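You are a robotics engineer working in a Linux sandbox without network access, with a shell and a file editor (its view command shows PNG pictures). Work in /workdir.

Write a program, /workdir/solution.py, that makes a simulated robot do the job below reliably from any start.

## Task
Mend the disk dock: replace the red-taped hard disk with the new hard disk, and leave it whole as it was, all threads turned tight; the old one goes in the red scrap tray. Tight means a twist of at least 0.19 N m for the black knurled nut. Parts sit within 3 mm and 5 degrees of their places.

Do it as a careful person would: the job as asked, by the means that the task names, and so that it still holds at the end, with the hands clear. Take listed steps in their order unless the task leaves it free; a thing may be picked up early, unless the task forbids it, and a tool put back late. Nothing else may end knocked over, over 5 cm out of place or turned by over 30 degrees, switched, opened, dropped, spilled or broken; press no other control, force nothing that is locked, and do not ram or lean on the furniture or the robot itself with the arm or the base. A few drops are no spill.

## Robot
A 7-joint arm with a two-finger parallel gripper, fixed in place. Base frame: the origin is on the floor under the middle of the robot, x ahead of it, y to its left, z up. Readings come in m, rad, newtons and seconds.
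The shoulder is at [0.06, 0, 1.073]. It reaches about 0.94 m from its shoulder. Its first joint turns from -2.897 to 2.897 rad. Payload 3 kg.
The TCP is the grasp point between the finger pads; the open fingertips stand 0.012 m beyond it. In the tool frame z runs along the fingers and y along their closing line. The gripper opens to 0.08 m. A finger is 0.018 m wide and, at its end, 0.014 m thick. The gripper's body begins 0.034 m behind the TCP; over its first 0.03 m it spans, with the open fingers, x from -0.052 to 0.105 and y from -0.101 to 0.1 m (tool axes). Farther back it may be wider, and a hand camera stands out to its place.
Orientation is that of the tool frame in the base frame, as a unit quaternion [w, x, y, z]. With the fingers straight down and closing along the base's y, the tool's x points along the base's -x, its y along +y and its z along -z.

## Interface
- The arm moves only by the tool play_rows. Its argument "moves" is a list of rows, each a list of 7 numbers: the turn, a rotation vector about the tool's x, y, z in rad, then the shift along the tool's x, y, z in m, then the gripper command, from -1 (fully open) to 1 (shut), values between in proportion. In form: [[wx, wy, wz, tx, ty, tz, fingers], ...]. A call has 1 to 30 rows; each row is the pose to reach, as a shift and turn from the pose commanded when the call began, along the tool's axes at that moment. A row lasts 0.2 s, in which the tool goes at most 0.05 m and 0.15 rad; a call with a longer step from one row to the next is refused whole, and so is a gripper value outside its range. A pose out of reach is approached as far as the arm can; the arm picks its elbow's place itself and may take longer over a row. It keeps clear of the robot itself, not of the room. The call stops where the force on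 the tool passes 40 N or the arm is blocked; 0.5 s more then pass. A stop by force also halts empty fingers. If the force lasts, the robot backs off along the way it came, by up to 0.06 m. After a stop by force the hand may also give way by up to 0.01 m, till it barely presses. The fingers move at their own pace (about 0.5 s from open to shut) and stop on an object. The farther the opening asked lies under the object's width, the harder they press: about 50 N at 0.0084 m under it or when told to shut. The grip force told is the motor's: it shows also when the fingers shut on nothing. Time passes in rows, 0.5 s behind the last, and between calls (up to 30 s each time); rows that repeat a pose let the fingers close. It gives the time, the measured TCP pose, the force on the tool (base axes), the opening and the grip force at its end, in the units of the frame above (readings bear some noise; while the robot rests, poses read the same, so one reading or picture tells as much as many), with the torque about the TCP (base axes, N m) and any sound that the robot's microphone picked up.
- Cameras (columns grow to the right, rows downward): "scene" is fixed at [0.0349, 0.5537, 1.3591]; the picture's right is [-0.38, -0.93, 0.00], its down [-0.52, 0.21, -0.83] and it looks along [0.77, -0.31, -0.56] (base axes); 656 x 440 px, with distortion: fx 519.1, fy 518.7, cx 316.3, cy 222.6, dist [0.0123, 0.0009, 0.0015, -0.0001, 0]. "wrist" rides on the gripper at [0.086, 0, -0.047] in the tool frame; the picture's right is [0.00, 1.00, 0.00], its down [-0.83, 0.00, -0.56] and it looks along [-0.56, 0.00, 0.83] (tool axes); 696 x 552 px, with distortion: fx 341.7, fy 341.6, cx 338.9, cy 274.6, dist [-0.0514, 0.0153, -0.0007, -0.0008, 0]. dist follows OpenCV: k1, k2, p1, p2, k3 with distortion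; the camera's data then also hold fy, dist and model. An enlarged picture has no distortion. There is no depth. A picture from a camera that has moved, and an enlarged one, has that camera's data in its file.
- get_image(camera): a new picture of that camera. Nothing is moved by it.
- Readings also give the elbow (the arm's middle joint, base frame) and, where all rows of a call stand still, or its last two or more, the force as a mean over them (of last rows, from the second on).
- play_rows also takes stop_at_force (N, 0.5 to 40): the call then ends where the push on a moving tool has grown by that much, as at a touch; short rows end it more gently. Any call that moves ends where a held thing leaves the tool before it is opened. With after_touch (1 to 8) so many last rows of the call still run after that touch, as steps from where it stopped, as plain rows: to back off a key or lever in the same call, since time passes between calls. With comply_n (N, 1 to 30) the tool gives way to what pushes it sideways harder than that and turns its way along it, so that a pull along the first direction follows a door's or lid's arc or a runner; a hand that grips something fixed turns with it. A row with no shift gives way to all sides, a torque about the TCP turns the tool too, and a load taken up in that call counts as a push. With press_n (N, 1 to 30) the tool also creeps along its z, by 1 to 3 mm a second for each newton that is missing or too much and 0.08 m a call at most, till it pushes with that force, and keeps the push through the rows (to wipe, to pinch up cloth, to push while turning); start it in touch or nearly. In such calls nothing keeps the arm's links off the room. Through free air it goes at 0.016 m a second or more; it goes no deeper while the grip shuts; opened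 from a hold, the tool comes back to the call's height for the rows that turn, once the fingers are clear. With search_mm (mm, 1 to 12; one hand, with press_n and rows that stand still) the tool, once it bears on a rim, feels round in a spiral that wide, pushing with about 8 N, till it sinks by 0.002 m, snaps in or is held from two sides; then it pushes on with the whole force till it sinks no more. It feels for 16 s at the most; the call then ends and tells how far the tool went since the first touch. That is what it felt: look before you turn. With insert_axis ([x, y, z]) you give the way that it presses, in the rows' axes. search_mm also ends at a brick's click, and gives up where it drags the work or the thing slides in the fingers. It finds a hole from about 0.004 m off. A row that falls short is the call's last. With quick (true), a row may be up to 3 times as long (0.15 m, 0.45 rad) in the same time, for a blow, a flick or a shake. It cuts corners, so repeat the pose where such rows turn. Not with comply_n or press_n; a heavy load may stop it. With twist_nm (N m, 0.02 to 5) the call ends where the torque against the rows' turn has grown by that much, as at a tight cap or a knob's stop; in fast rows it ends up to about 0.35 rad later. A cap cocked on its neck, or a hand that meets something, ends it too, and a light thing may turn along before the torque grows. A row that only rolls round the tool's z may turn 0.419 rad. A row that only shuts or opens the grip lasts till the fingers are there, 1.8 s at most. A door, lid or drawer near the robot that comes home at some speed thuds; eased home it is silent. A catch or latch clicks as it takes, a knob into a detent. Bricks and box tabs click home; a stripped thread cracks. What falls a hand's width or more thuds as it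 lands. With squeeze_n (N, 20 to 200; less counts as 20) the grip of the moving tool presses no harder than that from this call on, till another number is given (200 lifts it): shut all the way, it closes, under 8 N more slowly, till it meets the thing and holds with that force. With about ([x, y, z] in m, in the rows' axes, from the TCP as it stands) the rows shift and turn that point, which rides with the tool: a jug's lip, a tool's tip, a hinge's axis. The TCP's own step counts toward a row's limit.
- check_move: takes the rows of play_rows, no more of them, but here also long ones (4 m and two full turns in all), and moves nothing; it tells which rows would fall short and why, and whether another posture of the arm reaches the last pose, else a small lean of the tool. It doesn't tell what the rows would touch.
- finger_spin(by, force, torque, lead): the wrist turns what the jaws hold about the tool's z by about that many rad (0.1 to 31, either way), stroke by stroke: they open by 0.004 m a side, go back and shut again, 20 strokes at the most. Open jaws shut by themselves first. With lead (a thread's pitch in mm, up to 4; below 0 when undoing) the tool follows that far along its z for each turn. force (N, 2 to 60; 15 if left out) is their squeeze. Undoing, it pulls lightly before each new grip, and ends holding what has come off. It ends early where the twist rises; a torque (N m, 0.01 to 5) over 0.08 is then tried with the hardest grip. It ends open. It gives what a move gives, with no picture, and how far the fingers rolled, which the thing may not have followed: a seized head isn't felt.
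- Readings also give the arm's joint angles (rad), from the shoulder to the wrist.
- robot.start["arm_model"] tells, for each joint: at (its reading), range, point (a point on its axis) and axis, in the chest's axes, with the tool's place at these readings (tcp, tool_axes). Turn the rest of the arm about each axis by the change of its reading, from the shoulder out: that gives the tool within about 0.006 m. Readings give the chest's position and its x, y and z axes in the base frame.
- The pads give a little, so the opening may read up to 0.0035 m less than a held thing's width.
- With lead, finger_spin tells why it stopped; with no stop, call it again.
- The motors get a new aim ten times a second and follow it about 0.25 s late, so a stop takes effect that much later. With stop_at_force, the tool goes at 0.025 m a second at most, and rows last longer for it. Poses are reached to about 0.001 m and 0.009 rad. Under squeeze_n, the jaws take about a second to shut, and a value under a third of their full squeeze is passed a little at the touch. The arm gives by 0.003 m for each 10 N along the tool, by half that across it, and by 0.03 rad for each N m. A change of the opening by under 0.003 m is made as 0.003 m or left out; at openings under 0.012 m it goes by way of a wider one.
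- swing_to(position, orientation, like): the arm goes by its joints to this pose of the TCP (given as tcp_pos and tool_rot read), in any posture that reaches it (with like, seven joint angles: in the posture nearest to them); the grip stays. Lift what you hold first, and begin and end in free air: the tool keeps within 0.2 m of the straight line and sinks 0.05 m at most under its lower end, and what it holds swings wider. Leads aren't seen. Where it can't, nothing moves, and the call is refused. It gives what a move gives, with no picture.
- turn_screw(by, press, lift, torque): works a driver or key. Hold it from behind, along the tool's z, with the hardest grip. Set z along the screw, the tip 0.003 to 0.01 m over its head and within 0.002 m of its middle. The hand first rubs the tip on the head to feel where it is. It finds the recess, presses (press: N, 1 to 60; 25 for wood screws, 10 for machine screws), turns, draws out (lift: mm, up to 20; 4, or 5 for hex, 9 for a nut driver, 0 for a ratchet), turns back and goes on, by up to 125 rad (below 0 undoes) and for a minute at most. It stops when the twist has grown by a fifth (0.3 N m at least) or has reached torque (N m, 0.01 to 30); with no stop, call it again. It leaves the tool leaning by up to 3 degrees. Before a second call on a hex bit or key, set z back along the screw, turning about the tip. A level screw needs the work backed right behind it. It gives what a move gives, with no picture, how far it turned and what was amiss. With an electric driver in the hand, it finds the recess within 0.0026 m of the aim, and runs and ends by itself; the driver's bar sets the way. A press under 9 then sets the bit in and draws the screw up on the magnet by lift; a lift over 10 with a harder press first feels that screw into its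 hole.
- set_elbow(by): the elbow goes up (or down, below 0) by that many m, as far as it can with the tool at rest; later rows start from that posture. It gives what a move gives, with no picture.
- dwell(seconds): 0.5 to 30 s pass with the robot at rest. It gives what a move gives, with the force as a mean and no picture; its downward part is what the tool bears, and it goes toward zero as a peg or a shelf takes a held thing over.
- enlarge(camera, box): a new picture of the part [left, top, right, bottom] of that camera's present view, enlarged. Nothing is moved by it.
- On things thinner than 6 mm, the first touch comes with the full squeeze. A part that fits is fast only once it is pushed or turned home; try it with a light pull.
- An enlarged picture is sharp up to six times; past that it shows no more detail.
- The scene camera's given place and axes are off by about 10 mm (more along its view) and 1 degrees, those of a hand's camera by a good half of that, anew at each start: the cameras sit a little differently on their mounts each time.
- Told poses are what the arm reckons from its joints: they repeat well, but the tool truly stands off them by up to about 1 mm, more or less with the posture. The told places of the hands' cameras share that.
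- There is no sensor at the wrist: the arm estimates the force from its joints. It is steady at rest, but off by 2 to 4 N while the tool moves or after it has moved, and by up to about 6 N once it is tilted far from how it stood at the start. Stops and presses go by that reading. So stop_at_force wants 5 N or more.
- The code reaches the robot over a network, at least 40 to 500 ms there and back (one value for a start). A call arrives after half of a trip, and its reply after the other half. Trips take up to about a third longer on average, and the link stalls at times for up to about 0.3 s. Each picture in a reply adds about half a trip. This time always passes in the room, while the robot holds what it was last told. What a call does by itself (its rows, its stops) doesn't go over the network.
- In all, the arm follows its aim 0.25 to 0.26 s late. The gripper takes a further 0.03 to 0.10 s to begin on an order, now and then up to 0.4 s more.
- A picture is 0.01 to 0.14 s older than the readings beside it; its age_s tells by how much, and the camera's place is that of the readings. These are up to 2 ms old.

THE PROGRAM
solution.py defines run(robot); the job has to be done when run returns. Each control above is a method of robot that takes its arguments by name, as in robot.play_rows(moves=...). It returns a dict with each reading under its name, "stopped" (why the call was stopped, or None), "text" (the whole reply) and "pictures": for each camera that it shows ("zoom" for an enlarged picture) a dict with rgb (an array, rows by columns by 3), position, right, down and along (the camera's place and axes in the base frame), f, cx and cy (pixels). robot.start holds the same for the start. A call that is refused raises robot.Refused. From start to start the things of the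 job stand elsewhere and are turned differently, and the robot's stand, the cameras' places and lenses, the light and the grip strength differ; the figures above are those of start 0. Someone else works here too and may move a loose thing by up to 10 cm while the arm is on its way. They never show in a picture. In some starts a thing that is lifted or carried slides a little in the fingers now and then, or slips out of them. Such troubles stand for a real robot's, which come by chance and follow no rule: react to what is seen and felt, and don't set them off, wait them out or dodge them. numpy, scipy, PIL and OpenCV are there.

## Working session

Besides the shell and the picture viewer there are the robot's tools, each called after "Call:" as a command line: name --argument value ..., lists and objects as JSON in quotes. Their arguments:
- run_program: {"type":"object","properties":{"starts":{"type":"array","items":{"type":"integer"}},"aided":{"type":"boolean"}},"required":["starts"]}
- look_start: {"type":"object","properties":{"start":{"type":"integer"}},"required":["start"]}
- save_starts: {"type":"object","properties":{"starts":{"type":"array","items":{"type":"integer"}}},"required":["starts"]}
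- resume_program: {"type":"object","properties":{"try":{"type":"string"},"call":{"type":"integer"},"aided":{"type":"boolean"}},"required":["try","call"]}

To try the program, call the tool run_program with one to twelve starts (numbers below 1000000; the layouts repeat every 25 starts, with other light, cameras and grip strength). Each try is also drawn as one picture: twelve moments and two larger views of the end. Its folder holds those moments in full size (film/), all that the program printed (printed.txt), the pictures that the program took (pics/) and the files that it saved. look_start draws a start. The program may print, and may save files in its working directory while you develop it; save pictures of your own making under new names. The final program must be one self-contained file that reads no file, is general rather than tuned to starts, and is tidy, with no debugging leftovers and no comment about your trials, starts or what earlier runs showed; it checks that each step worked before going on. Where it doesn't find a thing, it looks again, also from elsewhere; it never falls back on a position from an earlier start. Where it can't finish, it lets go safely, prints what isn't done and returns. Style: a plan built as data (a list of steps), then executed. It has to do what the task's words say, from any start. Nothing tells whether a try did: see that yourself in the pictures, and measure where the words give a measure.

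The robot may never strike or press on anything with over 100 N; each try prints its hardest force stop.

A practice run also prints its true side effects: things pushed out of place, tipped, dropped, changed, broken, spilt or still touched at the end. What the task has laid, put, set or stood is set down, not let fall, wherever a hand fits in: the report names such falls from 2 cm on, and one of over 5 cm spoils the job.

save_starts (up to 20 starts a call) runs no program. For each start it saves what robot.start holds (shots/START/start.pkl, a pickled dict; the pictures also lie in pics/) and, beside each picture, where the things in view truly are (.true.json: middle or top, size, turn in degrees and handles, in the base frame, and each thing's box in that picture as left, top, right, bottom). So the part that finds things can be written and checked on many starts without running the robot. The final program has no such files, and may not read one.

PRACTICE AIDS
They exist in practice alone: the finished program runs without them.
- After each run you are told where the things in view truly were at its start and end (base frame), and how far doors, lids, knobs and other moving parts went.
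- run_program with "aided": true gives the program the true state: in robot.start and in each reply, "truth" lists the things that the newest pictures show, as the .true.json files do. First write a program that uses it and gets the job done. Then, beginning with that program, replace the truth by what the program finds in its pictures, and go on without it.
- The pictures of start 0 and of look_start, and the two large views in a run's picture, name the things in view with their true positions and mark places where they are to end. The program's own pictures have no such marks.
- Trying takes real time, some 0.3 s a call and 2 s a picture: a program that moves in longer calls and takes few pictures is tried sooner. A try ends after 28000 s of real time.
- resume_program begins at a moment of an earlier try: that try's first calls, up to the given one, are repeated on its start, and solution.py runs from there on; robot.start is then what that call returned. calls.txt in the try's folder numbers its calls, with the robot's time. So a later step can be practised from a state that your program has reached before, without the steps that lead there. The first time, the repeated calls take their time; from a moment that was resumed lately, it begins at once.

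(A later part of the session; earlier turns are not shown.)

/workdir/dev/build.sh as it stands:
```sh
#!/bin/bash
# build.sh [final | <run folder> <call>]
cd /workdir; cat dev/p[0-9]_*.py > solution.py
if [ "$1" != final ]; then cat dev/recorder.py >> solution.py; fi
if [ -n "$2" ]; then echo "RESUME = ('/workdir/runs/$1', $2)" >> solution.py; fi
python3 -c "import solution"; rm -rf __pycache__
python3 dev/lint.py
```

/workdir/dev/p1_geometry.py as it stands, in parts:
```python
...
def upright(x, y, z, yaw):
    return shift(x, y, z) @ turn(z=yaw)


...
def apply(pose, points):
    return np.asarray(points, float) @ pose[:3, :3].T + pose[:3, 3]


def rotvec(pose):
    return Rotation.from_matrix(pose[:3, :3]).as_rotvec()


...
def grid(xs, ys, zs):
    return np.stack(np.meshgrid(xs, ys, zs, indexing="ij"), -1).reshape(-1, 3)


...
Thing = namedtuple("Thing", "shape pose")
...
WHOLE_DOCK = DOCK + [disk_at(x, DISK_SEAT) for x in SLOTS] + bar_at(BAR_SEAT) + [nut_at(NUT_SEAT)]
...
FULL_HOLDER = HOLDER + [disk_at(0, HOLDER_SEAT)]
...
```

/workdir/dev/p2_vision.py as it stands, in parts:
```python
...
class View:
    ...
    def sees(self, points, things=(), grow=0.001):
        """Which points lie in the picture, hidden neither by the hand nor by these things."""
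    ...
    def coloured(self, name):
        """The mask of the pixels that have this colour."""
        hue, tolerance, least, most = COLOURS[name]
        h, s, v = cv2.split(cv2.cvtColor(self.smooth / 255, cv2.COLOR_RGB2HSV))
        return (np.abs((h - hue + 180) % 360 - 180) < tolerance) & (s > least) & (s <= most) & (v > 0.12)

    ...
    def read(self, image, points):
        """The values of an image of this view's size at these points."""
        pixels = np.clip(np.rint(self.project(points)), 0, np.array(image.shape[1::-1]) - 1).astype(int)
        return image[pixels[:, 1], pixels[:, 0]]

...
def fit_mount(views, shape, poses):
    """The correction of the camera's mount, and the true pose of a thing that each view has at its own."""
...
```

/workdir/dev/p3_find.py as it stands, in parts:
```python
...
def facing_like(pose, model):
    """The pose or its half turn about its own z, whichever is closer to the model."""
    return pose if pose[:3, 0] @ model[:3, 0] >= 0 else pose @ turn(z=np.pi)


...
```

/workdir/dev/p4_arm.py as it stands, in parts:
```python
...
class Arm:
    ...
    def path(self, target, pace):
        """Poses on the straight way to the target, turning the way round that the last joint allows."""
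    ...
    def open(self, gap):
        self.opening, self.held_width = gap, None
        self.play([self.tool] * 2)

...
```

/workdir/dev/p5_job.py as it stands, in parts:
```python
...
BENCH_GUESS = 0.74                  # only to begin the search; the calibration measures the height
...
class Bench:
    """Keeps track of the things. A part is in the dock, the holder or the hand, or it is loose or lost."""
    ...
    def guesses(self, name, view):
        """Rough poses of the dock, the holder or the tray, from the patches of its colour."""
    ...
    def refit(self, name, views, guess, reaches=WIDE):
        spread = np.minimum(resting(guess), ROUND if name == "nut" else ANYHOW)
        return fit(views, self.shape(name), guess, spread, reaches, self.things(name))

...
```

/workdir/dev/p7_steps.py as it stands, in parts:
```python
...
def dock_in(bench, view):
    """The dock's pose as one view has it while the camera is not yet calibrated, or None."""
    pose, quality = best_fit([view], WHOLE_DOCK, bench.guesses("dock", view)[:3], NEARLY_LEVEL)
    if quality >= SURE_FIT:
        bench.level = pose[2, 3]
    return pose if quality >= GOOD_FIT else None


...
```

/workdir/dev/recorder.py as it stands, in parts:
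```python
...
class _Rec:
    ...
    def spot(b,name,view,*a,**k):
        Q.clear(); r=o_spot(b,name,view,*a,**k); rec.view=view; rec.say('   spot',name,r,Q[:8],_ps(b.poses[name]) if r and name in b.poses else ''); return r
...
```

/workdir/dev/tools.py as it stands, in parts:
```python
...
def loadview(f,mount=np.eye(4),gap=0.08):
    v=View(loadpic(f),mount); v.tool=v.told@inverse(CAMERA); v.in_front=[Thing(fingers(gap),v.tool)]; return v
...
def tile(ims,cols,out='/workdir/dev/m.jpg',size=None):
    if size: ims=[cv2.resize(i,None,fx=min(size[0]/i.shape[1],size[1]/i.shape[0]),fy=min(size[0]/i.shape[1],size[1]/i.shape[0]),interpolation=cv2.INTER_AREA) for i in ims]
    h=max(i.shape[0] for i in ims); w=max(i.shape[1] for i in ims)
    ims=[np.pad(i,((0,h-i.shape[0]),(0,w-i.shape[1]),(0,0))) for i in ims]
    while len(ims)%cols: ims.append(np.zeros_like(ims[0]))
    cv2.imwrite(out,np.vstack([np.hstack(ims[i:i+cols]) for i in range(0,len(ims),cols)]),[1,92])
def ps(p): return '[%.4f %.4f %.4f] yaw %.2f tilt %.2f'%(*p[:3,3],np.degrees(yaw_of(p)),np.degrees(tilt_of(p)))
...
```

```bash
cd /workdir && cat dev/p3_find.py; grep -n -i -E 'open\(|pickle|imread|imwrite|truth|start [0-9]|trial|debug|todo|print\(' solution.py | grep -v 'arm.open'
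```

```text
def blobs(mask):
    """Yields the masks of the largest patches of a mask; patches that nearly touch count as one."""
    mask = cv2.morphologyEx(mask.astype(np.uint8), cv2.MORPH_OPEN, np.ones((3, 3)))
    _, labels, stats, _ = cv2.connectedComponentsWithStats(cv2.dilate(mask, np.ones((5, 5))))
    for label in 1 + np.argsort(-stats[1:, cv2.CC_STAT_AREA])[:12]:
        yield (labels == label) & (mask > 0)


class Ballot:
    """A view's pixels as votes for or against a thing being there; unknown pixels have no say."""

    def __init__(self, view, mask, unknown):
        self.view, self.mask = view, mask
        self.votes = np.where(mask, 1, np.where(unknown, 0, -1))[::2, ::2].astype(np.float32)

    def count(self, shape, pose):
        """The votes inside a shape's silhouette, and its area."""
        stencil = np.zeros(self.votes.shape, np.uint8)
        for polygon in self.view.silhouette(shape, pose):
            cv2.fillConvexPoly(stencil, np.rint(4 * polygon).astype(np.int32), 1, shift=3)
        area = 4.0 * cv2.countNonZero(stencil)
        return np.array([cv2.mean(self.votes, stencil)[0] * area, area])


def tally(ballots, shape, pose):
    return np.mean([ballot.count(shape, pose) for ballot in ballots], axis=0)


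def climb(ballots, shape, pose, steps):
    """Shifts and turns a shape as long as it gathers more votes; with a single view it stays on its level."""
    half = shape[0].half
    levers = np.concatenate([np.ones(3), np.maximum(np.sqrt(half @ half - half ** 2), 0.02)])
    ways = np.diag(1 / levers)[(ANYHOW if len(ballots) > 1 else resting(pose)) > 0.001]
    most = tally(ballots, shape, pose)[0]
    for step in steps:
        for _ in range(12):
            before = most
            for way in np.vstack([ways, -ways]):
                votes = tally(ballots, shape, pose @ nudge(step * way))[0]
                if votes > most:
                    most, pose = votes, pose @ nudge(step * way)
            if most == before:
                break
    return pose


def candidates(ballots, shape, rests):
    """Poses at which the shape would explain a patch of the ballots' masks, the best first.

    rests are poses that the shape may have when it is at x = y = 0.
    """
    def best(poses, count):
        return sorted(poses, key=lambda pose: -tally(ballots, shape, pose)[0])[:count]

    found = []
    for ballot in ballots:
        for blob in blobs(ballot.mask):
            pixel, size = np.argwhere(blob).mean(0)[::-1], blob.sum()
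            poses = [shift(*ballot.view.on_level([pixel], apply(rest, shape[0].middle)[2])[0, :2]) @ rest
                     for rest in rests]
            poses = [pose for pose in poses if size / 2.5 < ballot.count(shape, pose)[1] < size / 0.15]
            for pose in best([climb(ballots, shape, pose, (0.016, 0.008)) for pose in best(poses, 6)], 2):
                pose = climb(ballots, shape, pose, (0.004, 0.002, 0.004, 0.001))
                votes, area = tally(ballots, shape, pose)
                found.append((votes / max(area, size), pose))
    return [pose for score, pose in sorted(found, key=lambda pair: -pair[0]) if score > 0.15]


def turned_rests(z, lying=np.eye(4)):
    return [upright(0, 0, z, yaw) @ lying for yaw in np.linspace(0, np.pi, 6, endpoint=False)]


def all_rests(z):
    return [rest for top in np.eye(3)[::-1] for rest in turned_rests(z, aligning(top, UP))]


def facing_like(pose, model):
    """The pose or its half turn about its own z, whichever is closer to the model."""
    return pose if pose[:3, 0] @ model[:3, 0] >= 0 else pose @ turn(z=np.pi)


def colours_at(views, points, things):
    """The red, green and blue values that the views show at these points."""
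    return np.vstack([view.read(view.smooth, points[view.sees(points, things, 0)]) for view in views]).T


def disk_likeness(views, disk, things):
    """How well the views agree with a disk lying this way round: by its green board and its label's blue name."""
    def seen(x, zs):
        return colours_at(views, apply(disk, grid([x], np.linspace(-0.024, 0.024, 17), zs)), things)

    r, g, b = seen(0.008, (-0.0075, -0.012, -0.02))
    board = np.mean(g - np.maximum(r, b) > 0.13 * g + 1) - 0.2 if len(g) >= 12 else 0.0
    ends = [seen(-0.008, end * np.array([0.032, 0.034, 0.036])) for end in (1, -1)]
    blues = [np.mean((b - r) / (r + g + b + 1)) for r, g, b in ends if len(b) >= 12]
    return board + (blues[0] - blues[1] if len(blues) == 2 else 0.0)


def nut_likeness(views, nut, things):
    """How well the views agree with the nut lying this way round: only its underside has a dark hole."""
    def darkness(z):
        middle, rim = (colours_at(views, apply(nut, ring(0, 0, z, radius, 1)[0]), things) for radius in (0.001, 0.006))
        return 0.75 - (middle.mean() + 1) / (rim.mean() + 1) if middle.size and rim.size else 0.0

    return darkness(-NUT_HALF[2] - 0.0001) - darkness(NUT_HALF[2] + 0.0001)


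def lettered_side(views, dock):
    """+1 or -1: on which y face of the dock the views show its lettering; 0 if they don't tell."""
    contrast = {1: 0.15, -1: 0.15}
    for side in contrast:
        face = apply(dock, grid(np.linspace(-0.08, 0.08, 80), [side * 0.0465], np.linspace(0.012, 0.048, 18)))
        for view in views:
            seen = face[view.sees(face, [Thing(WHOLE_DOCK, dock)], 0)]
            if 2 * len(seen) > len(face) and side * unit(view.camera[:3, 3] - face.mean(0)) @ dock[:3, 1] > 0.15:
                light = np.log(view.read(view.smooth, seen).mean(1) + 8)
                contrast[side] = max(contrast[side], np.percentile(light, 97) - np.median(light))
    return int(np.sign(contrast[1] - contrast[-1])) if abs(contrast[1] - contrast[-1]) > 0.25 else 0


def taped_slots(views, dock):
    """The slots whose disks are red on top."""
    def redness(x):
        top = apply(dock, grid([x - 0.003, x + 0.003], np.linspace(-0.03, 0.03, 13), [DISK_SEAT + DISK_HALF[2]]))
        return np.concatenate([view.read(view.coloured("red"), top[view.sees(top, [Thing(WHOLE_DOCK, dock)], 0)])
                               for view in views]).mean()

    return [x for x in SLOTS if redness(x) > 0.4]


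class MatMap:
    """A map from above of the mat, and of the things on it that are not part of the job."""

    CELL, CELLS = 0.005, 241

    def __init__(self, middle):
        self.origin = middle[:2] - self.CELL * (self.CELLS // 2)
        steps = self.CELL * np.arange(self.CELLS)
        self.points = grid(self.origin[0] + steps, self.origin[1] + steps, [middle[2]])
        self.ever_bare = self.whole = np.zeros((self.CELLS, self.CELLS), bool)
        self.from_strange = np.ones(self.whole.shape)

    def update(self, views, things):
        bare, seen = np.zeros((2, len(self.points)), bool)
        for view in views:
            in_sight = view.framed(view.project(self.points)) & ~view.read(view.covered(things), self.points)
            seen |= in_sight
            bare |= in_sight & view.read(view.coloured("mat"), self.points)
        bare = ndimage.binary_closing(ndimage.binary_opening(self.square(bare), iterations=2))
        known = self.distance_to(things) < 0.02
        labels, _ = ndimage.label(bare | known | self.ever_bare)
        self.ever_bare = self.ever_bare | (bare & (labels == labels[self.CELLS // 2, self.CELLS // 2]))
        if self.ever_bare.any():
            hull = cv2.convexHull(np.argwhere(self.ever_bare)[:, ::-1].astype(np.int32))
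            self.whole = cv2.fillConvexPoly(np.zeros(bare.shape, np.uint8), hull, 1) > 0
        taken = ndimage.binary_erosion(self.whole, iterations=3) & self.square(seen) & ~bare
        strange = ndimage.binary_opening(taken & ~known, iterations=2)
        self.from_strange = self.distance_from(strange) - self.distance_from(~strange)

    def square(self, values):
        return values.reshape(self.CELLS, self.CELLS)

    def distance_to(self, things):
        """For each cell, how far away the nearest of these things stands."""
        under = np.zeros((self.CELLS, self.CELLS), np.uint8)
        for shape, pose in things:
            corners = apply(pose, np.vstack([solid.corners for solid in shape]))
            cells = np.rint((corners[:, :2] - self.origin) / self.CELL).astype(np.int32)
            cv2.fillConvexPoly(under, cv2.convexHull(cells[:, ::-1].copy()), 1)
        return self.distance_from(under > 0)

    def distance_from(self, cells):
        return ndimage.distance_transform_edt(~cells) * self.CELL if cells.any() else np.ones(cells.shape)

    def read(self, values, points):
        cells = np.clip(np.rint((points[..., :2] - self.origin) / self.CELL), 0, self.CELLS - 1).astype(int)
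        return values[cells[..., 0], cells[..., 1]]


455:        def misses(trial):
456:            return np.concatenate([match.misses(match.view.camera, guess @ nudge(trial)) for match in matches])
485:        def misses(trial):
486:            mount, pose = nudge(trial[:6]), start @ nudge(trial[6:])
851:    def open(self, gap):
1765:            print(f"Trying to {step.what}: the check shows that it has not worked.")
1767:            print(f"Trying to {step.what}: {trouble}.")
1790:            print("Not done: " + "; ".join(left.what for left in PLAN[index:]) + ".")
1792:    print("Done: the dock is mended and the old disk is in the scrap tray.")
```

```bash
cd /workdir && sed -i 's/\btrial\b/varied/g' dev/p2_vision.py && dev/build.sh final && md5sum solution.py && tail -9 solution.py && awk 'length>120' solution.py | wc -l
```

```text
b4f12a19a7f9feb32bb260200db68a0a  solution.py

def run(robot):
    bench = Bench(robot)
    for index, step in enumerate(PLAN):
        if not carry_out(bench, step):
            leave_safely(bench)
            print("Not done: " + "; ".join(left.what for left in PLAN[index:]) + ".")
            return
    print("Done: the dock is mended and the old disk is in the scrap tray.")
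0
```

Call:
run_program --starts '[201,202,206,208,211,213,214,218,219,220,221,224]'

```text
start 201: the program ran to its end; ended at 722 s after 267 calls; force stops 0; side effects: none; picture: runs/030_start201/film.png
truly, at the start (base frame, m): disk dock middle [0.238, 0.713, 0.807], turned 36.0 degrees; blue hold-down bar middle [0.238, 0.713, 0.861], turned 36.0 degrees; hard disk middle [0.184, 0.675, 0.804], turned 36.0 degrees; hard disk middle [0.429, 0.719, 0.796], turned 9.0 degrees; hard disk middle [0.26, 0.73, 0.804], turned 36.0 degrees; hard disk middle [0.291, 0.752, 0.804], turned 36.0 degrees; black knurled nut middle [0.238, 0.713, 0.876], turned 36.0 degrees; red-taped hard disk middle [0.215, 0.697, 0.804], turned 36.0 degrees; red scrap tray top [-0.013, 0.626, 0.744], turned 0.0 degrees; white keycap middle [-0.23, 0.566, 0.746], turned 0.0 degrees; red keycap middle [-0.28, 0.566, 0.746], turned 0.0 degrees; blue keycap middle [-0.33, 0.566, 0.746], turned 0.0 degrees; orange keycap middle [-0.23, 0.621, 0.746], turned 0.0 degrees; green keycap middle [-0.28, 0.621, 0.746], turned 0.0 degrees; yellow keycap middle [-0.33, 0.621, 0.746], turned 0.0 degrees
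truly, at the end (base frame, m): disk dock middle [0.238, 0.713, 0.807], turned 36.0 degrees; blue hold-down bar middle [0.238, 0.713, 0.861], turned 36.0 degrees; hard disk middle [0.184, 0.675, 0.804], turned 36.0 degrees; hard disk middle [0.215, 0.697, 0.804], turned 36.0 degrees; hard disk middle [0.26, 0.73, 0.804], turned 36.0 degrees; hard disk middle [0.291, 0.752, 0.804], turned 36.0 degrees; black knurled nut middle [0.238, 0.713, 0.876], turned -14.0 degrees; red-taped hard disk middle [-0.013, 0.628, 0.751], turned -87.0 degrees; red scrap tray top [-0.013, 0.626, 0.744], turned 0.0 degrees; red scrap tray middle [-0.013, 0.626, 0.755], turned 0.0 degrees; leaflet middle [0.126, 0.966, 0.873], turned 11.0 degrees; orange keycap middle [-0.23, 0.621, 0.746], turned 0.0 degrees
Done: the dock is mended and the old disk is in the scrap tray.

start 202: the program ran to its end; ended at 801 s after 295 calls; force stops 0; side effects: none; picture: runs/030_start202/film.png
truly, at the start (base frame, m): disk dock middle [0.277, 0.682, 0.807], turned 18.0 degrees; blue hold-down bar middle [0.277, 0.682, 0.861], turned 18.0 degrees; hard disk middle [0.214, 0.662, 0.804], turned 18.0 degrees; hard disk middle [0.488, 0.658, 0.796], turned 17.0 degrees; hard disk middle [0.304, 0.691, 0.804], turned 18.0 degrees; hard disk middle [0.34, 0.703, 0.804], turned 18.0 degrees; black knurled nut middle [0.277, 0.682, 0.876], turned 18.0 degrees; red-taped hard disk middle [0.25, 0.674, 0.804], turned 18.0 degrees; red scrap tray top [0.037, 0.676, 0.744], turned 0.0 degrees; white keycap middle [-0.18, 0.616, 0.746], turned 0.0 degrees; red keycap middle [-0.23, 0.616, 0.746], turned 0.0 degrees; orange keycap middle [-0.18, 0.671, 0.746], turned 0.0 degrees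; blue keycap middle [-0.28, 0.616, 0.746], turned 0.0 degrees; green keycap middle [-0.23, 0.671, 0.746], turned 0.0 degrees; red scrap tray middle [0.037, 0.676, 0.755], turned 0.0 degrees; yellow keycap middle [-0.28, 0.671, 0.746], turned 0.0 degrees
truly, at the end (base frame, m): disk dock middle [0.277, 0.682, 0.807], turned 18.0 degrees; blue hold-down bar middle [0.278, 0.682, 0.861], turned 18.0 degrees; hard disk middle [0.214, 0.662, 0.804], turned 18.0 degrees; hard disk middle [0.25, 0.674, 0.804], turned 18.0 degrees; hard disk middle [0.304, 0.691, 0.804], turned 18.0 degrees; hard disk middle [0.34, 0.702, 0.804], turned 18.0 degrees; black knurled nut middle [0.277, 0.682, 0.876], turned -11.0 degrees; red-taped hard disk middle [0.037, 0.68, 0.751], turned 90.0 degrees; red scrap tray top [0.037, 0.676, 0.744], turned 0.0 degrees; red scrap tray middle [0.037, 0.676, 0.755], turned 0.0 degrees; leaflet middle [0.201, 1.022, 0.873], turned -11.0 degrees; orange keycap middle [-0.18, 0.671, 0.746], turned 0.0 degrees; white keycap middle [-0.18, 0.616, 0.746], turned 0.0 degrees
Trying to screw the nut on tight: the nut is no longer where it was.
Done: the dock is mended and the old disk is in the scrap tray.

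start 206: the program ran to its end; ended at 736 s after 246 calls; force stops 0; side effects: none; picture: runs/030_start206/film.png
truly, at the start (base frame, m): disk dock middle [0.287, 0.665, 0.807], turned 45.0 degrees; blue hold-down bar middle [0.287, 0.665, 0.861], turned 45.0 degrees; hard disk middle [0.24, 0.618, 0.804], turned 45.0 degrees; hard disk middle [0.48, 0.746, 0.796], turned -6.0 degrees; hard disk middle [0.306, 0.685, 0.804], turned 45.0 degrees; hard disk middle [0.333, 0.712, 0.804], turned 45.0 degrees; black knurled nut middle [0.287, 0.665, 0.876], turned 45.0 degrees; red-taped hard disk middle [0.267, 0.645, 0.804], turned 45.0 degrees; red scrap tray top [0.037, 0.676, 0.744], turned 0.0 degrees
truly, at the end (base frame, m): disk dock middle [0.287, 0.665, 0.807], turned 45.0 degrees; blue hold-down bar middle [0.287, 0.666, 0.861], turned 45.0 degrees; hard disk middle [0.24, 0.618, 0.804], turned 45.0 degrees; hard disk middle [0.267, 0.645, 0.804], turned 45.0 degrees; hard disk middle [0.306, 0.685, 0.804], turned 45.0 degrees; hard disk middle [0.333, 0.712, 0.804], turned 45.0 degrees; black knurled nut middle [0.287, 0.665, 0.876], turned 59.0 degrees; red-taped hard disk middle [0.037, 0.68, 0.751], turned -87.0 degrees; red scrap tray top [0.037, 0.676, 0.744], turned 0.0 degrees; red scrap tray middle [0.037, 0.676, 0.755], turned 0.0 degrees; leaflet middle [0.192, 0.993, 0.873], turned -8.0 degrees; orange keycap middle [-0.18, 0.671, 0.746], turned 0.0 degrees; white keycap middle [-0.18, 0.616, 0.746], turned 0.0 degrees
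Done: the dock is mended and the old disk is in the scrap tray.

start 208: the program ran to its end; ended at 732 s after 249 calls; force stops 0; side effects: none; picture: runs/030_start208/film.png
truly, at the start (base frame, m): disk dock middle [0.209, 0.671, 0.807], turned 34.0 degrees; blue hold-down bar middle [0.209, 0.671, 0.861], turned 34.0 degrees; hard disk middle [0.154, 0.635, 0.804], turned 34.0 degrees; hard disk middle [0.439, 0.699, 0.796], turned -36.0 degrees; hard disk middle [0.232, 0.687, 0.804], turned 34.0 degrees; hard disk middle [0.263, 0.708, 0.804], turned 34.0 degrees; black knurled nut middle [0.209, 0.671, 0.876], turned 34.0 degrees; red-taped hard disk middle [0.185, 0.656, 0.804], turned 34.0 degrees; red scrap tray top [-0.013, 0.676, 0.744], turned 0.0 degrees; disk holder middle [0.439, 0.699, 0.756], turned -36.0 degrees
truly, at the end (base frame, m): disk dock middle [0.209, 0.671, 0.807], turned 34.0 degrees; blue hold-down bar middle [0.208, 0.672, 0.861], turned 34.0 degrees; hard disk middle [0.154, 0.635, 0.804], turned 34.0 degrees; hard disk middle [0.185, 0.656, 0.804], turned 34.0 degrees; hard disk middle [0.232, 0.687, 0.804], turned 34.0 degrees; hard disk middle [0.263, 0.708, 0.804], turned 34.0 degrees; black knurled nut middle [0.209, 0.671, 0.876], turned -57.0 degrees; red-taped hard disk middle [-0.013, 0.679, 0.751], turned 69.0 degrees; red scrap tray top [-0.013, 0.676, 0.744], turned 0.0 degrees; red scrap tray middle [-0.013, 0.676, 0.755], turned 0.0 degrees; orange keycap middle [-0.23, 0.671, 0.746], turned 0.0 degrees; white keycap middle [-0.23, 0.616, 0.746], turned 0.0 degrees; leaflet middle [0.169, 1.015, 0.873], turned -7.0 degrees
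Done: the dock is mended and the old disk is in the scrap tray.

start 211: the program ran to its end; ended at 693 s after 257 calls; force stops 0; side effects: none; picture: runs/030_start211/film.png
truly, at the start (base frame, m): disk dock middle [0.423, 0.637, 0.807], turned 78.0 degrees; blue hold-down bar middle [0.423, 0.637, 0.861], turned 78.0 degrees; hard disk middle [0.41, 0.573, 0.804], turned 78.0 degrees; hard disk middle [0.592, 0.599, 0.796], turned -10.0 degrees; hard disk middle [0.429, 0.665, 0.804], turned 78.0 degrees; hard disk middle [0.437, 0.702, 0.804], turned 78.0 degrees; black knurled nut middle [0.423, 0.637, 0.876], turned 78.0 degrees; red-taped hard disk middle [0.418, 0.61, 0.804], turned 78.0 degrees; red scrap tray top [0.187, 0.626, 0.744], turned 0.0 degrees
truly, at the end (base frame, m): disk dock middle [0.423, 0.637, 0.807], turned 78.0 degrees; blue hold-down bar middle [0.423, 0.637, 0.861], turned 78.0 degrees; hard disk middle [0.41, 0.573, 0.804], turned 78.0 degrees; hard disk middle [0.418, 0.61, 0.804], turned 78.0 degrees; hard disk middle [0.429, 0.665, 0.804], turned 78.0 degrees; hard disk middle [0.437, 0.702, 0.804], turned 78.0 degrees; black knurled nut middle [0.423, 0.637, 0.876], turned -147.0 degrees; red-taped hard disk middle [0.186, 0.625, 0.751], turned 116.0 degrees; red scrap tray top [0.187, 0.626, 0.744], turned 0.0 degrees; red scrap tray middle [0.187, 0.626, 0.755], turned 0.0 degrees; leaflet middle [0.5, 0.92, 0.873], turned 4.0 degrees; orange keycap middle [-0.03, 0.621, 0.746], turned 0.0 degrees; white keycap middle [-0.03, 0.566, 0.746], turned 0.0 degrees
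Done: the dock is mended and the old disk is in the scrap tray.

start 213: the program ran to its end; ended at 736 s after 255 calls; force stops 0; side effects: none; picture: runs/030_start213/film.png
truly, at the start (base frame, m): disk dock middle [0.331, 0.674, 0.807], turned -26.0 degrees; blue hold-down bar middle [0.331, 0.674, 0.861], turned -26.0 degrees; hard disk middle [0.271, 0.703, 0.804], turned -26.0 degrees; hard disk middle [0.532, 0.576, 0.796], turned -1.0 degrees; hard disk middle [0.356, 0.662, 0.804], turned -26.0 degrees; hard disk middle [0.39, 0.646, 0.804], turned -26.0 degrees; black knurled nut middle [0.331, 0.674, 0.876], turned -26.0 degrees; red-taped hard disk middle [0.306, 0.687, 0.804], turned -26.0 degrees; red scrap tray top [0.087, 0.676, 0.744], turned 0.0 degrees; red scrap tray middle [0.087, 0.676, 0.755], turned 0.0 degrees
truly, at the end (base frame, m): disk dock middle [0.331, 0.674, 0.807], turned -26.0 degrees; blue hold-down bar middle [0.331, 0.675, 0.861], turned -26.0 degrees; hard disk middle [0.271, 0.703, 0.804], turned -26.0 degrees; hard disk middle [0.306, 0.687, 0.804], turned -26.0 degrees; hard disk middle [0.356, 0.662, 0.804], turned -26.0 degrees; hard disk middle [0.39, 0.646, 0.804], turned -26.0 degrees; black knurled nut middle [0.331, 0.674, 0.876], turned 40.0 degrees; red-taped hard disk middle [0.086, 0.676, 0.751], turned -16.0 degrees; red scrap tray top [0.087, 0.676, 0.744], turned 0.0 degrees; red scrap tray middle [0.087, 0.676, 0.755], turned 0.0 degrees; leaflet middle [0.29, 0.997, 0.873], turned 2.0 degrees; orange keycap middle [-0.13, 0.671, 0.746], turned 0.0 degrees; white keycap middle [-0.13, 0.616, 0.746], turned 0.0 degrees
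Done: the dock is mended and the old disk is in the scrap tray.

start 214: the program ran to its end; ended at 773 s after 281 calls; force stops 0; side effects: none; picture: runs/030_start214/film.png
truly, at the start (base frame, m): disk dock middle [0.216, 0.736, 0.807], turned -58.0 degrees; blue hold-down bar middle [0.216, 0.736, 0.861], turned -58.0 degrees; hard disk middle [0.18, 0.792, 0.804], turned -58.0 degrees; hard disk middle [0.374, 0.751, 0.796], turned 16.0 degrees; hard disk middle [0.231, 0.712, 0.804], turned -58.0 degrees; hard disk middle [0.251, 0.68, 0.804], turned -58.0 degrees; black knurled nut middle [0.216, 0.736, 0.876], turned -58.0 degrees; red-taped hard disk middle [0.201, 0.759, 0.804], turned -58.0 degrees; red scrap tray top [-0.013, 0.726, 0.744], turned 0.0 degrees; red scrap tray middle [-0.013, 0.726, 0.755], turned 0.0 degrees
truly, at the end (base frame, m): disk dock middle [0.216, 0.736, 0.807], turned -58.0 degrees; blue hold-down bar middle [0.216, 0.736, 0.861], turned -58.0 degrees; hard disk middle [0.18, 0.792, 0.804], turned -58.0 degrees; hard disk middle [0.201, 0.76, 0.804], turned -58.0 degrees; hard disk middle [0.231, 0.712, 0.804], turned -58.0 degrees; hard disk middle [0.251, 0.68, 0.804], turned -58.0 degrees; black knurled nut middle [0.216, 0.736, 0.876], turned 127.0 degrees; red-taped hard disk middle [-0.013, 0.729, 0.751], turned 97.0 degrees; red scrap tray top [-0.013, 0.726, 0.744], turned 0.0 degrees; red scrap tray middle [-0.013, 0.726, 0.755], turned 0.0 degrees; leaflet middle [0.232, 1.048, 0.873], turned 16.0 degrees; disk holder middle [0.374, 0.751, 0.756], turned 16.0 degrees
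Trying to push the new disk home in the free slot: it slipped out of the fingers.
Done: the dock is mended and the old disk is in the scrap tray.

start 218: the program ran to its end; ended at 807 s after 329 calls; force stops 0; side effects: none; picture: runs/030_start218/film.png
truly, at the start (base frame, m): disk dock middle [0.439, 0.605, 0.807], turned -16.0 degrees; blue hold-down bar middle [0.439, 0.605, 0.861], turned -16.0 degrees; hard disk middle [0.376, 0.623, 0.804], turned -16.0 degrees; hard disk middle [0.417, 0.393, 0.796], turned -37.0 degrees; hard disk middle [0.466, 0.597, 0.804], turned -16.0 degrees; hard disk middle [0.503, 0.587, 0.804], turned -16.0 degrees; black knurled nut middle [0.439, 0.605, 0.876], turned -16.0 degrees; red-taped hard disk middle [0.412, 0.612, 0.804], turned -16.0 degrees; red scrap tray top [0.221, 0.735, 0.744], turned -45.0 degrees; disk holder middle [0.417, 0.393, 0.756], turned -37.0 degrees
truly, at the end (base frame, m): disk dock middle [0.439, 0.605, 0.807], turned -16.0 degrees; blue hold-down bar middle [0.439, 0.605, 0.861], turned -16.0 degrees; hard disk middle [0.376, 0.623, 0.804], turned -16.0 degrees; hard disk middle [0.412, 0.613, 0.804], turned -15.0 degrees; hard disk middle [0.466, 0.597, 0.804], turned -16.0 degrees; hard disk middle [0.503, 0.587, 0.804], turned -16.0 degrees; black knurled nut middle [0.439, 0.605, 0.876], turned 123.0 degrees; red-taped hard disk middle [0.224, 0.738, 0.751], turned 49.0 degrees; red scrap tray top [0.221, 0.735, 0.744], turned -45.0 degrees; red scrap tray middle [0.221, 0.735, 0.755], turned -45.0 degrees; disk holder middle [0.417, 0.393, 0.756], turned -36.0 degrees; leaflet middle [0.597, 0.795, 0.873], turned -42.0 degrees
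Trying to lay the red-taped disk in the scrap tray: something is in the way over the scrap tray.
Trying to put the bar back on its pins: it slipped out of the fingers.
Done: the dock is mended and the old disk is in the scrap tray.

start 219: the program ran to its end; ended at 741 s after 240 calls; force stops 0; side effects: none; picture: runs/030_start219/film.png
truly, at the start (base frame, m): disk dock middle [0.678, 0.089, 0.807], turned -72.0 degrees; blue hold-down bar middle [0.678, 0.089, 0.861], turned -72.0 degrees; hard disk middle [0.658, 0.152, 0.804], turned -72.0 degrees; hard disk middle [0.775, -0.1, 0.796], turned -86.0 degrees; hard disk middle [0.687, 0.062, 0.804], turned -72.0 degrees; hard disk middle [0.699, 0.026, 0.804], turned -72.0 degrees; black knurled nut middle [0.678, 0.089, 0.876], turned -72.0 degrees; red-taped hard disk middle [0.67, 0.116, 0.804], turned -72.0 degrees; red scrap tray top [0.726, 0.313, 0.744], turned -90.0 degrees; red scrap tray middle [0.726, 0.313, 0.755], turned -90.0 degrees
truly, at the end (base frame, m): disk dock middle [0.678, 0.089, 0.807], turned -72.0 degrees; blue hold-down bar middle [0.679, 0.089, 0.861], turned -72.0 degrees; hard disk middle [0.658, 0.152, 0.804], turned -72.0 degrees; hard disk middle [0.67, 0.116, 0.804], turned -72.0 degrees; hard disk middle [0.687, 0.062, 0.804], turned -72.0 degrees; hard disk middle [0.699, 0.026, 0.804], turned -72.0 degrees; black knurled nut middle [0.678, 0.089, 0.876], turned 83.0 degrees; red-taped hard disk middle [0.731, 0.312, 0.751], turned -53.0 degrees; red scrap tray top [0.727, 0.317, 0.744], turned -91.0 degrees; red scrap tray middle [0.727, 0.317, 0.755], turned -91.0 degrees
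Done: the dock is mended and the old disk is in the scrap tray.

start 220: the program ran to its end; ended at 778 s after 301 calls; force stops 0; side effects: none; picture: runs/030_start220/film.png
truly, at the start (base frame, m): disk dock middle [0.201, 0.676, 0.807], turned 15.0 degrees; blue hold-down bar middle [0.201, 0.676, 0.861], turned 15.0 degrees; hard disk middle [0.137, 0.659, 0.804], turned 15.0 degrees; hard disk middle [0.434, 0.715, 0.796], turned -14.0 degrees; hard disk middle [0.228, 0.683, 0.804], turned 15.0 degrees; hard disk middle [0.265, 0.693, 0.804], turned 15.0 degrees; black knurled nut middle [0.201, 0.676, 0.876], turned 15.0 degrees; red-taped hard disk middle [0.174, 0.669, 0.804], turned 15.0 degrees; red scrap tray top [-0.013, 0.726, 0.744], turned 0.0 degrees; red scrap tray middle [-0.013, 0.726, 0.755], turned 0.0 degrees
truly, at the end (base frame, m): disk dock middle [0.201, 0.676, 0.807], turned 15.0 degrees; blue hold-down bar middle [0.201, 0.675, 0.861], turned 15.0 degrees; hard disk middle [0.137, 0.659, 0.804], turned 15.0 degrees; hard disk middle [0.174, 0.669, 0.804], turned 15.0 degrees; hard disk middle [0.228, 0.683, 0.804], turned 15.0 degrees; hard disk middle [0.265, 0.693, 0.804], turned 15.0 degrees; black knurled nut middle [0.201, 0.676, 0.876], turned 173.0 degrees; red-taped hard disk middle [-0.014, 0.725, 0.751], turned -35.0 degrees; red scrap tray top [-0.013, 0.726, 0.744], turned 0.0 degrees; red scrap tray middle [-0.013, 0.726, 0.755], turned 0.0 degrees; white keycap middle [-0.23, 0.666, 0.746], turned 0.0 degrees; orange keycap middle [-0.23, 0.721, 0.746], turned 0.0 degrees
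Trying to screw the nut on tight: it slipped out of the fingers.
Done: the dock is mended and the old disk is in the scrap tray.

start 221: the program ran to its end; ended at 834 s after 261 calls; force stops 0; side effects: none; picture: runs/030_start221/film.png
truly, at the start (base frame, m): disk dock middle [0.257, 0.636, 0.807], turned 16.0 degrees; blue hold-down bar middle [0.257, 0.636, 0.861], turned 16.0 degrees; hard disk middle [0.193, 0.618, 0.804], turned 16.0 degrees; hard disk middle [0.474, 0.703, 0.796], turned 16.0 degrees; hard disk middle [0.283, 0.644, 0.804], turned 16.0 degrees; hard disk middle [0.32, 0.654, 0.804], turned 16.0 degrees; black knurled nut middle [0.257, 0.636, 0.876], turned 16.0 degrees; red-taped hard disk middle [0.23, 0.628, 0.804], turned 16.0 degrees; red scrap tray top [0.037, 0.626, 0.744], turned 0.0 degrees; white keycap middle [-0.18, 0.566, 0.746], turned 0.0 degrees; red keycap middle [-0.23, 0.566, 0.746], turned 0.0 degrees; orange keycap middle [-0.18, 0.621, 0.746], turned 0.0 degrees; red scrap tray middle [0.037, 0.626, 0.755], turned 0.0 degrees; blue keycap middle [-0.28, 0.566, 0.746], turned 0.0 degrees; green keycap middle [-0.23, 0.621, 0.746], turned 0.0 degrees; yellow keycap middle [-0.28, 0.621, 0.746], turned 0.0 degrees
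truly, at the end (base frame, m): disk dock middle [0.256, 0.636, 0.807], turned 16.0 degrees; blue hold-down bar middle [0.256, 0.636, 0.861], turned 16.0 degrees; hard disk middle [0.193, 0.618, 0.804], turned 16.0 degrees; hard disk middle [0.229, 0.629, 0.804], turned 16.0 degrees; hard disk middle [0.283, 0.644, 0.804], turned 16.0 degrees; hard disk middle [0.32, 0.654, 0.804], turned 16.0 degrees; black knurled nut middle [0.256, 0.636, 0.876], turned -69.0 degrees; red-taped hard disk middle [0.036, 0.626, 0.751], turned -16.0 degrees; red scrap tray top [0.037, 0.626, 0.744], turned 0.0 degrees; red scrap tray middle [0.037, 0.626, 0.755], turned 0.0 degrees; leaflet middle [0.179, 0.911, 0.873], turned 12.0 degrees; orange keycap middle [-0.18, 0.621, 0.746], turned 0.0 degrees; white keycap middle [-0.18, 0.566, 0.746], turned 0.0 degrees
Trying to unscrew the nut and set it aside: it slipped out of the fingers.
Done: the dock is mended and the old disk is in the scrap tray.

start 224: the program ran to its end; ended at 242 s after 122 calls; force stops 0; side effects: none; picture: runs/030_start224/film.png
truly, at the start (base frame, m): disk dock middle [0.211, 0.68, 0.807], turned 18.0 degrees; blue hold-down bar middle [0.211, 0.68, 0.861], turned 18.0 degrees; hard disk middle [0.148, 0.66, 0.804], turned 18.0 degrees; hard disk middle [0.417, 0.683, 0.796], turned 5.0 degrees; hard disk middle [0.238, 0.689, 0.804], turned 18.0 degrees; hard disk middle [0.274, 0.701, 0.804], turned 18.0 degrees; black knurled nut middle [0.211, 0.68, 0.876], turned 18.0 degrees; red-taped hard disk middle [0.185, 0.672, 0.804], turned 18.0 degrees; red scrap tray top [-0.013, 0.726, 0.744], turned 0.0 degrees
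truly, at the end (base frame, m): disk dock middle [0.211, 0.68, 0.807], turned 18.0 degrees; blue hold-down bar middle [0.211, 0.68, 0.861], turned 18.0 degrees; hard disk middle [0.148, 0.66, 0.804], turned 18.0 degrees; hard disk middle [0.417, 0.683, 0.796], turned 5.0 degrees; hard disk middle [0.238, 0.689, 0.804], turned 18.0 degrees; hard disk middle [0.274, 0.701, 0.804], turned 18.0 degrees; black knurled nut middle [0.211, 0.68, 0.876], turned 18.0 degrees; red-taped hard disk middle [0.185, 0.672, 0.804], turned 18.0 degrees; red scrap tray top [-0.013, 0.726, 0.744], turned 0.0 degrees; disk holder middle [0.417, 0.683, 0.756], turned 5.0 degrees; leaflet middle [0.135, 1.01, 0.873], turned 4.0 degrees; red scrap tray middle [-0.013, 0.726, 0.755], turned 0.0 degrees
Trying to find the dock and its red-taped disk: the holder is not to be seen.
Trying to find the dock and its red-taped disk: the holder is not to be seen.
Trying to find the dock and its red-taped disk: the holder is not to be seen.
Trying to find the dock and its red-taped disk: the holder is not to be seen.
Trying to find the dock and its red-taped disk: the holder is not to be seen.
Not done: find the dock and its red-taped disk; unscrew the nut and set it aside; lift off the bar and set it aside; lay the red-taped disk in the scrap tray; push the new disk home in the free slot; put the bar back on its pins; screw the nut on tight; take the hand away and look the work over.
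```

```bash
cd /workdir; ls runs/030_start224/pics | head -50 | tr '\n' ' '; cat dev/tools.py
```

```text
000_scene.json 000_scene.png 000_wrist.json 000_wrist.png 003_wrist.json 003_wrist.png 006_wrist.json 006_wrist.png 009_wrist.json 009_wrist.png 011_wrist.json 011_wrist.png 014_wrist.json 014_wrist.png 016_wrist.json 016_wrist.png 019_wrist.json 019_wrist.png 022_wrist.json 022_wrist.png 026_wrist.json 026_wrist.png 028_wrist.json 028_wrist.png 031_wrist.json 031_wrist.png 034_wrist.json 034_wrist.png 036_wrist.json 036_wrist.png 039_wrist.json 039_wrist.png 041_wrist.json 041_wrist.png 044_wrist.json 044_wrist.png 048_wrist.json 048_wrist.png 053_wrist.json 053_wrist.png 055_wrist.json 055_wrist.png 058_wrist.json 058_wrist.png 061_wrist.json 061_wrist.png 063_wrist.json 063_wrist.png 066_wrist.json 066_wrist.png import json,glob,sys,pickle
import numpy as np, cv2
np.set_printoptions(precision=4,suppress=True,linewidth=170)
for _f in sorted(glob.glob('/workdir/dev/p[0-9]_*.py')): exec(compile(open(_f).read(),_f,'exec'))
def loadpic(f):
    d=json.load(open(f.replace('.png','.json'))); d['rgb']=cv2.imread(f)[:,:,::-1]; return d
def loadview(f,mount=np.eye(4),gap=0.08):
    v=View(loadpic(f),mount); v.tool=v.told@inverse(CAMERA); v.in_front=[Thing(fingers(gap),v.tool)]; return v
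def overlay(v,things,k=2,crop=None,gain=1.0):
    im=cv2.resize(np.clip(v.rgb[:,:,::-1]*gain,0,255).astype(np.uint8),None,fx=k,fy=k,interpolation=cv2.INTER_CUBIC); allp=[]
    for shape,pose in things:
        pts,px,n=v.outline(shape,pose)
        if not len(px): continue
        o,w=v.edge_offsets(px,n,2); allp.append(px)
        for p,oo,ww in zip(px,o,w):
            cv2.circle(im,tuple(int(round(x*16)) for x in (p+0.5)*k-0.5),20,(0,255,0) if abs(oo)<1.2 and ww>0.1 else (255,0,255),-1,cv2.LINE_AA,4)
    if crop=='auto' and allp:
        p=np.vstack(allp); crop=[*np.maximum(p.min(0)-20,0),*(p.max(0)+20)]
    if crop is not None and crop!='auto': im=im[int(crop[1]*k):int(crop[3]*k),int(crop[0]*k):int(crop[2]*k)]
    return im
def tile(ims,cols,out='/workdir/dev/m.jpg',size=None):
    if size: ims=[cv2.resize(i,None,fx=min(size[0]/i.shape[1],size[1]/i.shape[0]),fy=min(size[0]/i.shape[1],size[1]/i.shape[0]),interpolation=cv2.INTER_AREA) for i in ims]
    h=max(i.shape[0] for i in ims); w=max(i.shape[1] for i in ims)
    ims=[np.pad(i,((0,h-i.shape[0]),(0,w-i.shape[1]),(0,0))) for i in ims]
    while len(ims)%cols: ims.append(np.zeros_like(ims[0]))
    cv2.imwrite(out,np.vstack([np.hstack(ims[i:i+cols]) for i in range(0,len(ims),cols)]),[1,92])
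def ps(p): return '[%.4f %.4f %.4f] yaw %.2f tilt %.2f'%(*p[:3,3],np.degrees(yaw_of(p)),np.degrees(tilt_of(p)))
exec(open('/workdir/dev/recorder.py').read())
import builtins; pr=builtins.print
import os
def state(name,upto=10**9):
    """cached Bench of a run (made with the code that ran it)"""
    f=f'/workdir/dev/cache/{name}_{upto}.pkl'; os.makedirs('/workdir/dev/cache',exist_ok=True)
    if not os.path.exists(f):
        rec=run(None,'/workdir/runs/'+name,upto); b=rec.bench; b.robot=b.arm.robot=None; b.close=rec.__dict__.get('views'); b.last=rec.__dict__.get('view'); pickle.dump(b,open(f,'wb'))
    return pickle.load(open(f,'rb'))
```

View /workdir/runs/030_start224/film.png

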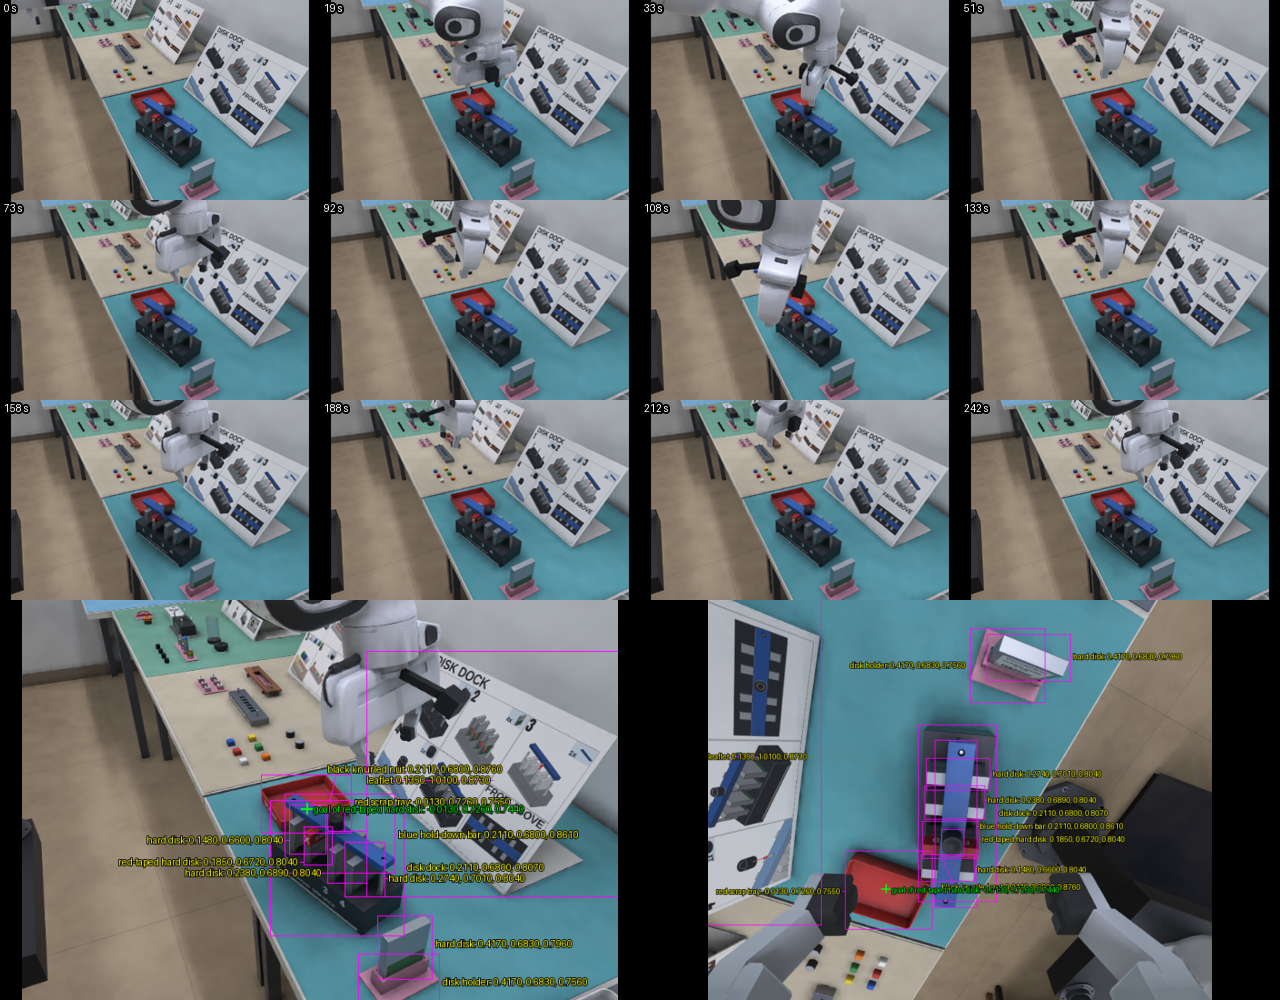

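```bash
cd /workdir && cat > dev/first.py <<'EOF'
exec(open('/workdir/dev/tools.py').read())
class _Stub:
    Refused=RuntimeError
def first_bench(name):
    """Bench after calibration, from a run's pictures alone; also the later views"""
    fs=sorted(glob.glob('/workdir/runs/%s/pics/*wrist.png'%name),key=lambda f:int(os.path.basename(f).split('_')[0]))
    b=Bench.__new__(Bench); b.level=BENCH_GUESS; b.poses={}; b.where={"nut": "dock", "bar": "dock", "old disk": "dock", "new disk": "holder"}; b.slot=b.mat=None; b.held=None
    dock=dock_in(b,loadview(fs[1])); views=[];poses=[]
    for f in fs[2:9]:
        v=loadview(f); p=dock_in(b,v)
        if dock is None: dock=p
        if p is not None: views.append(v); poses.append(facing_like(p,dock))
    mount,dock,q=fit_mount(views,WHOLE_DOCK,poses); b.level=dock[2,3]; b.poses['dock']=dock; b.mount=mount
    return b,fs[9:]
EOF
cat > /tmp/h.py <<'EOF'
exec(open('/workdir/dev/first.py').read())
b,fs=first_bench('030_start224'); pr(ps(b.poses['dock']),b.mount[:3,3],rotvec(b.mount))
vs=[loadview(f,b.mount) for f in fs[:9]]
pr(b.spot('tray',vs[:3]),ps(b.poses['tray']))
ims=[]
true=upright(0.418,0.683,b.level,np.radians(5))
for v in vs[:6]:
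    g=b.guesses('holder',v)
    pr([(ps(x)[:34],round(b.refit('holder',[v],x)[1],2)) for x in g],'true',round(b.refit('holder',[v],true)[1],2))
    im=v.rgb[:,:,::-1].copy(); im[v.coloured('pink')]=(0,255,255); ims.append(im)
    pts=apply(true,grid((-0.025,0.025),np.linspace(-.04,.04,9),[0.0035])); pts=pts[v.sees(pts,[Thing(FULL_HOLDER[1:],true)])]
    if len(pts): pr('  hsv',np.percentile(v.read(cv2.cvtColor(v.smooth/255,cv2.COLOR_RGB2HSV),pts),[10,50,90],axis=0).round(2).tolist(), 'mat share',v.coloured('mat').mean())
tile(ims,3,size=(464,368))
EOF
python3 /tmp/h.py
```

```text
[0.2113 0.6814 0.7399] yaw -161.82 tilt 0.00 [ 0.      0.0031 -0.0047] [-0.0007  0.0067  0.0001]
True [-0.0126 0.7271 0.7399] yaw -179.96 tilt 0.00
[] true 0.71
  hsv [[307.46, 0.21, 0.5], [311.85, 0.23, 0.52], [313.65, 0.24, 0.61]] mat share 0.3092438155922039
[] true 0.89
  hsv [[307.57, 0.21, 0.51], [313.26, 0.24, 0.55], [315.31, 0.25, 0.63]] mat share 0.24559334915875394
[] true 0.84
  hsv [[215.3, 0.2, 0.47], [266.3, 0.24, 0.55], [314.16, 0.35, 0.63]] mat share 0.2734752415458937
[] true 0.87
  hsv [[309.59, 0.22, 0.56], [313.68, 0.24, 0.58], [315.05, 0.25, 0.67]] mat share 0.2851621064467766
[] true 0.95
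  hsv [[310.46, 0.21, 0.55], [313.5, 0.23, 0.56], [314.31, 0.24, 0.67]] mat share 0.34498896385140765
[('[-0.0164 0.6829 0.7399] yaw 91.00 ', np.float64(0.05)), ('[-0.0174 0.6832 0.7399] yaw 88.03 ', np.float64(0.01)), ('[-0.0542 0.7487 0.7399] yaw 0.00 t', np.float64(0.15)), ('[-0.0447 0.7638 0.7399] yaw 160.99', np.float64(0.04))] true 0.96
  hsv [[312.07, 0.23, 0.55], [312.92, 0.24, 0.55], [313.94, 0.25, 0.62]] mat share 0.30185428119273694
```

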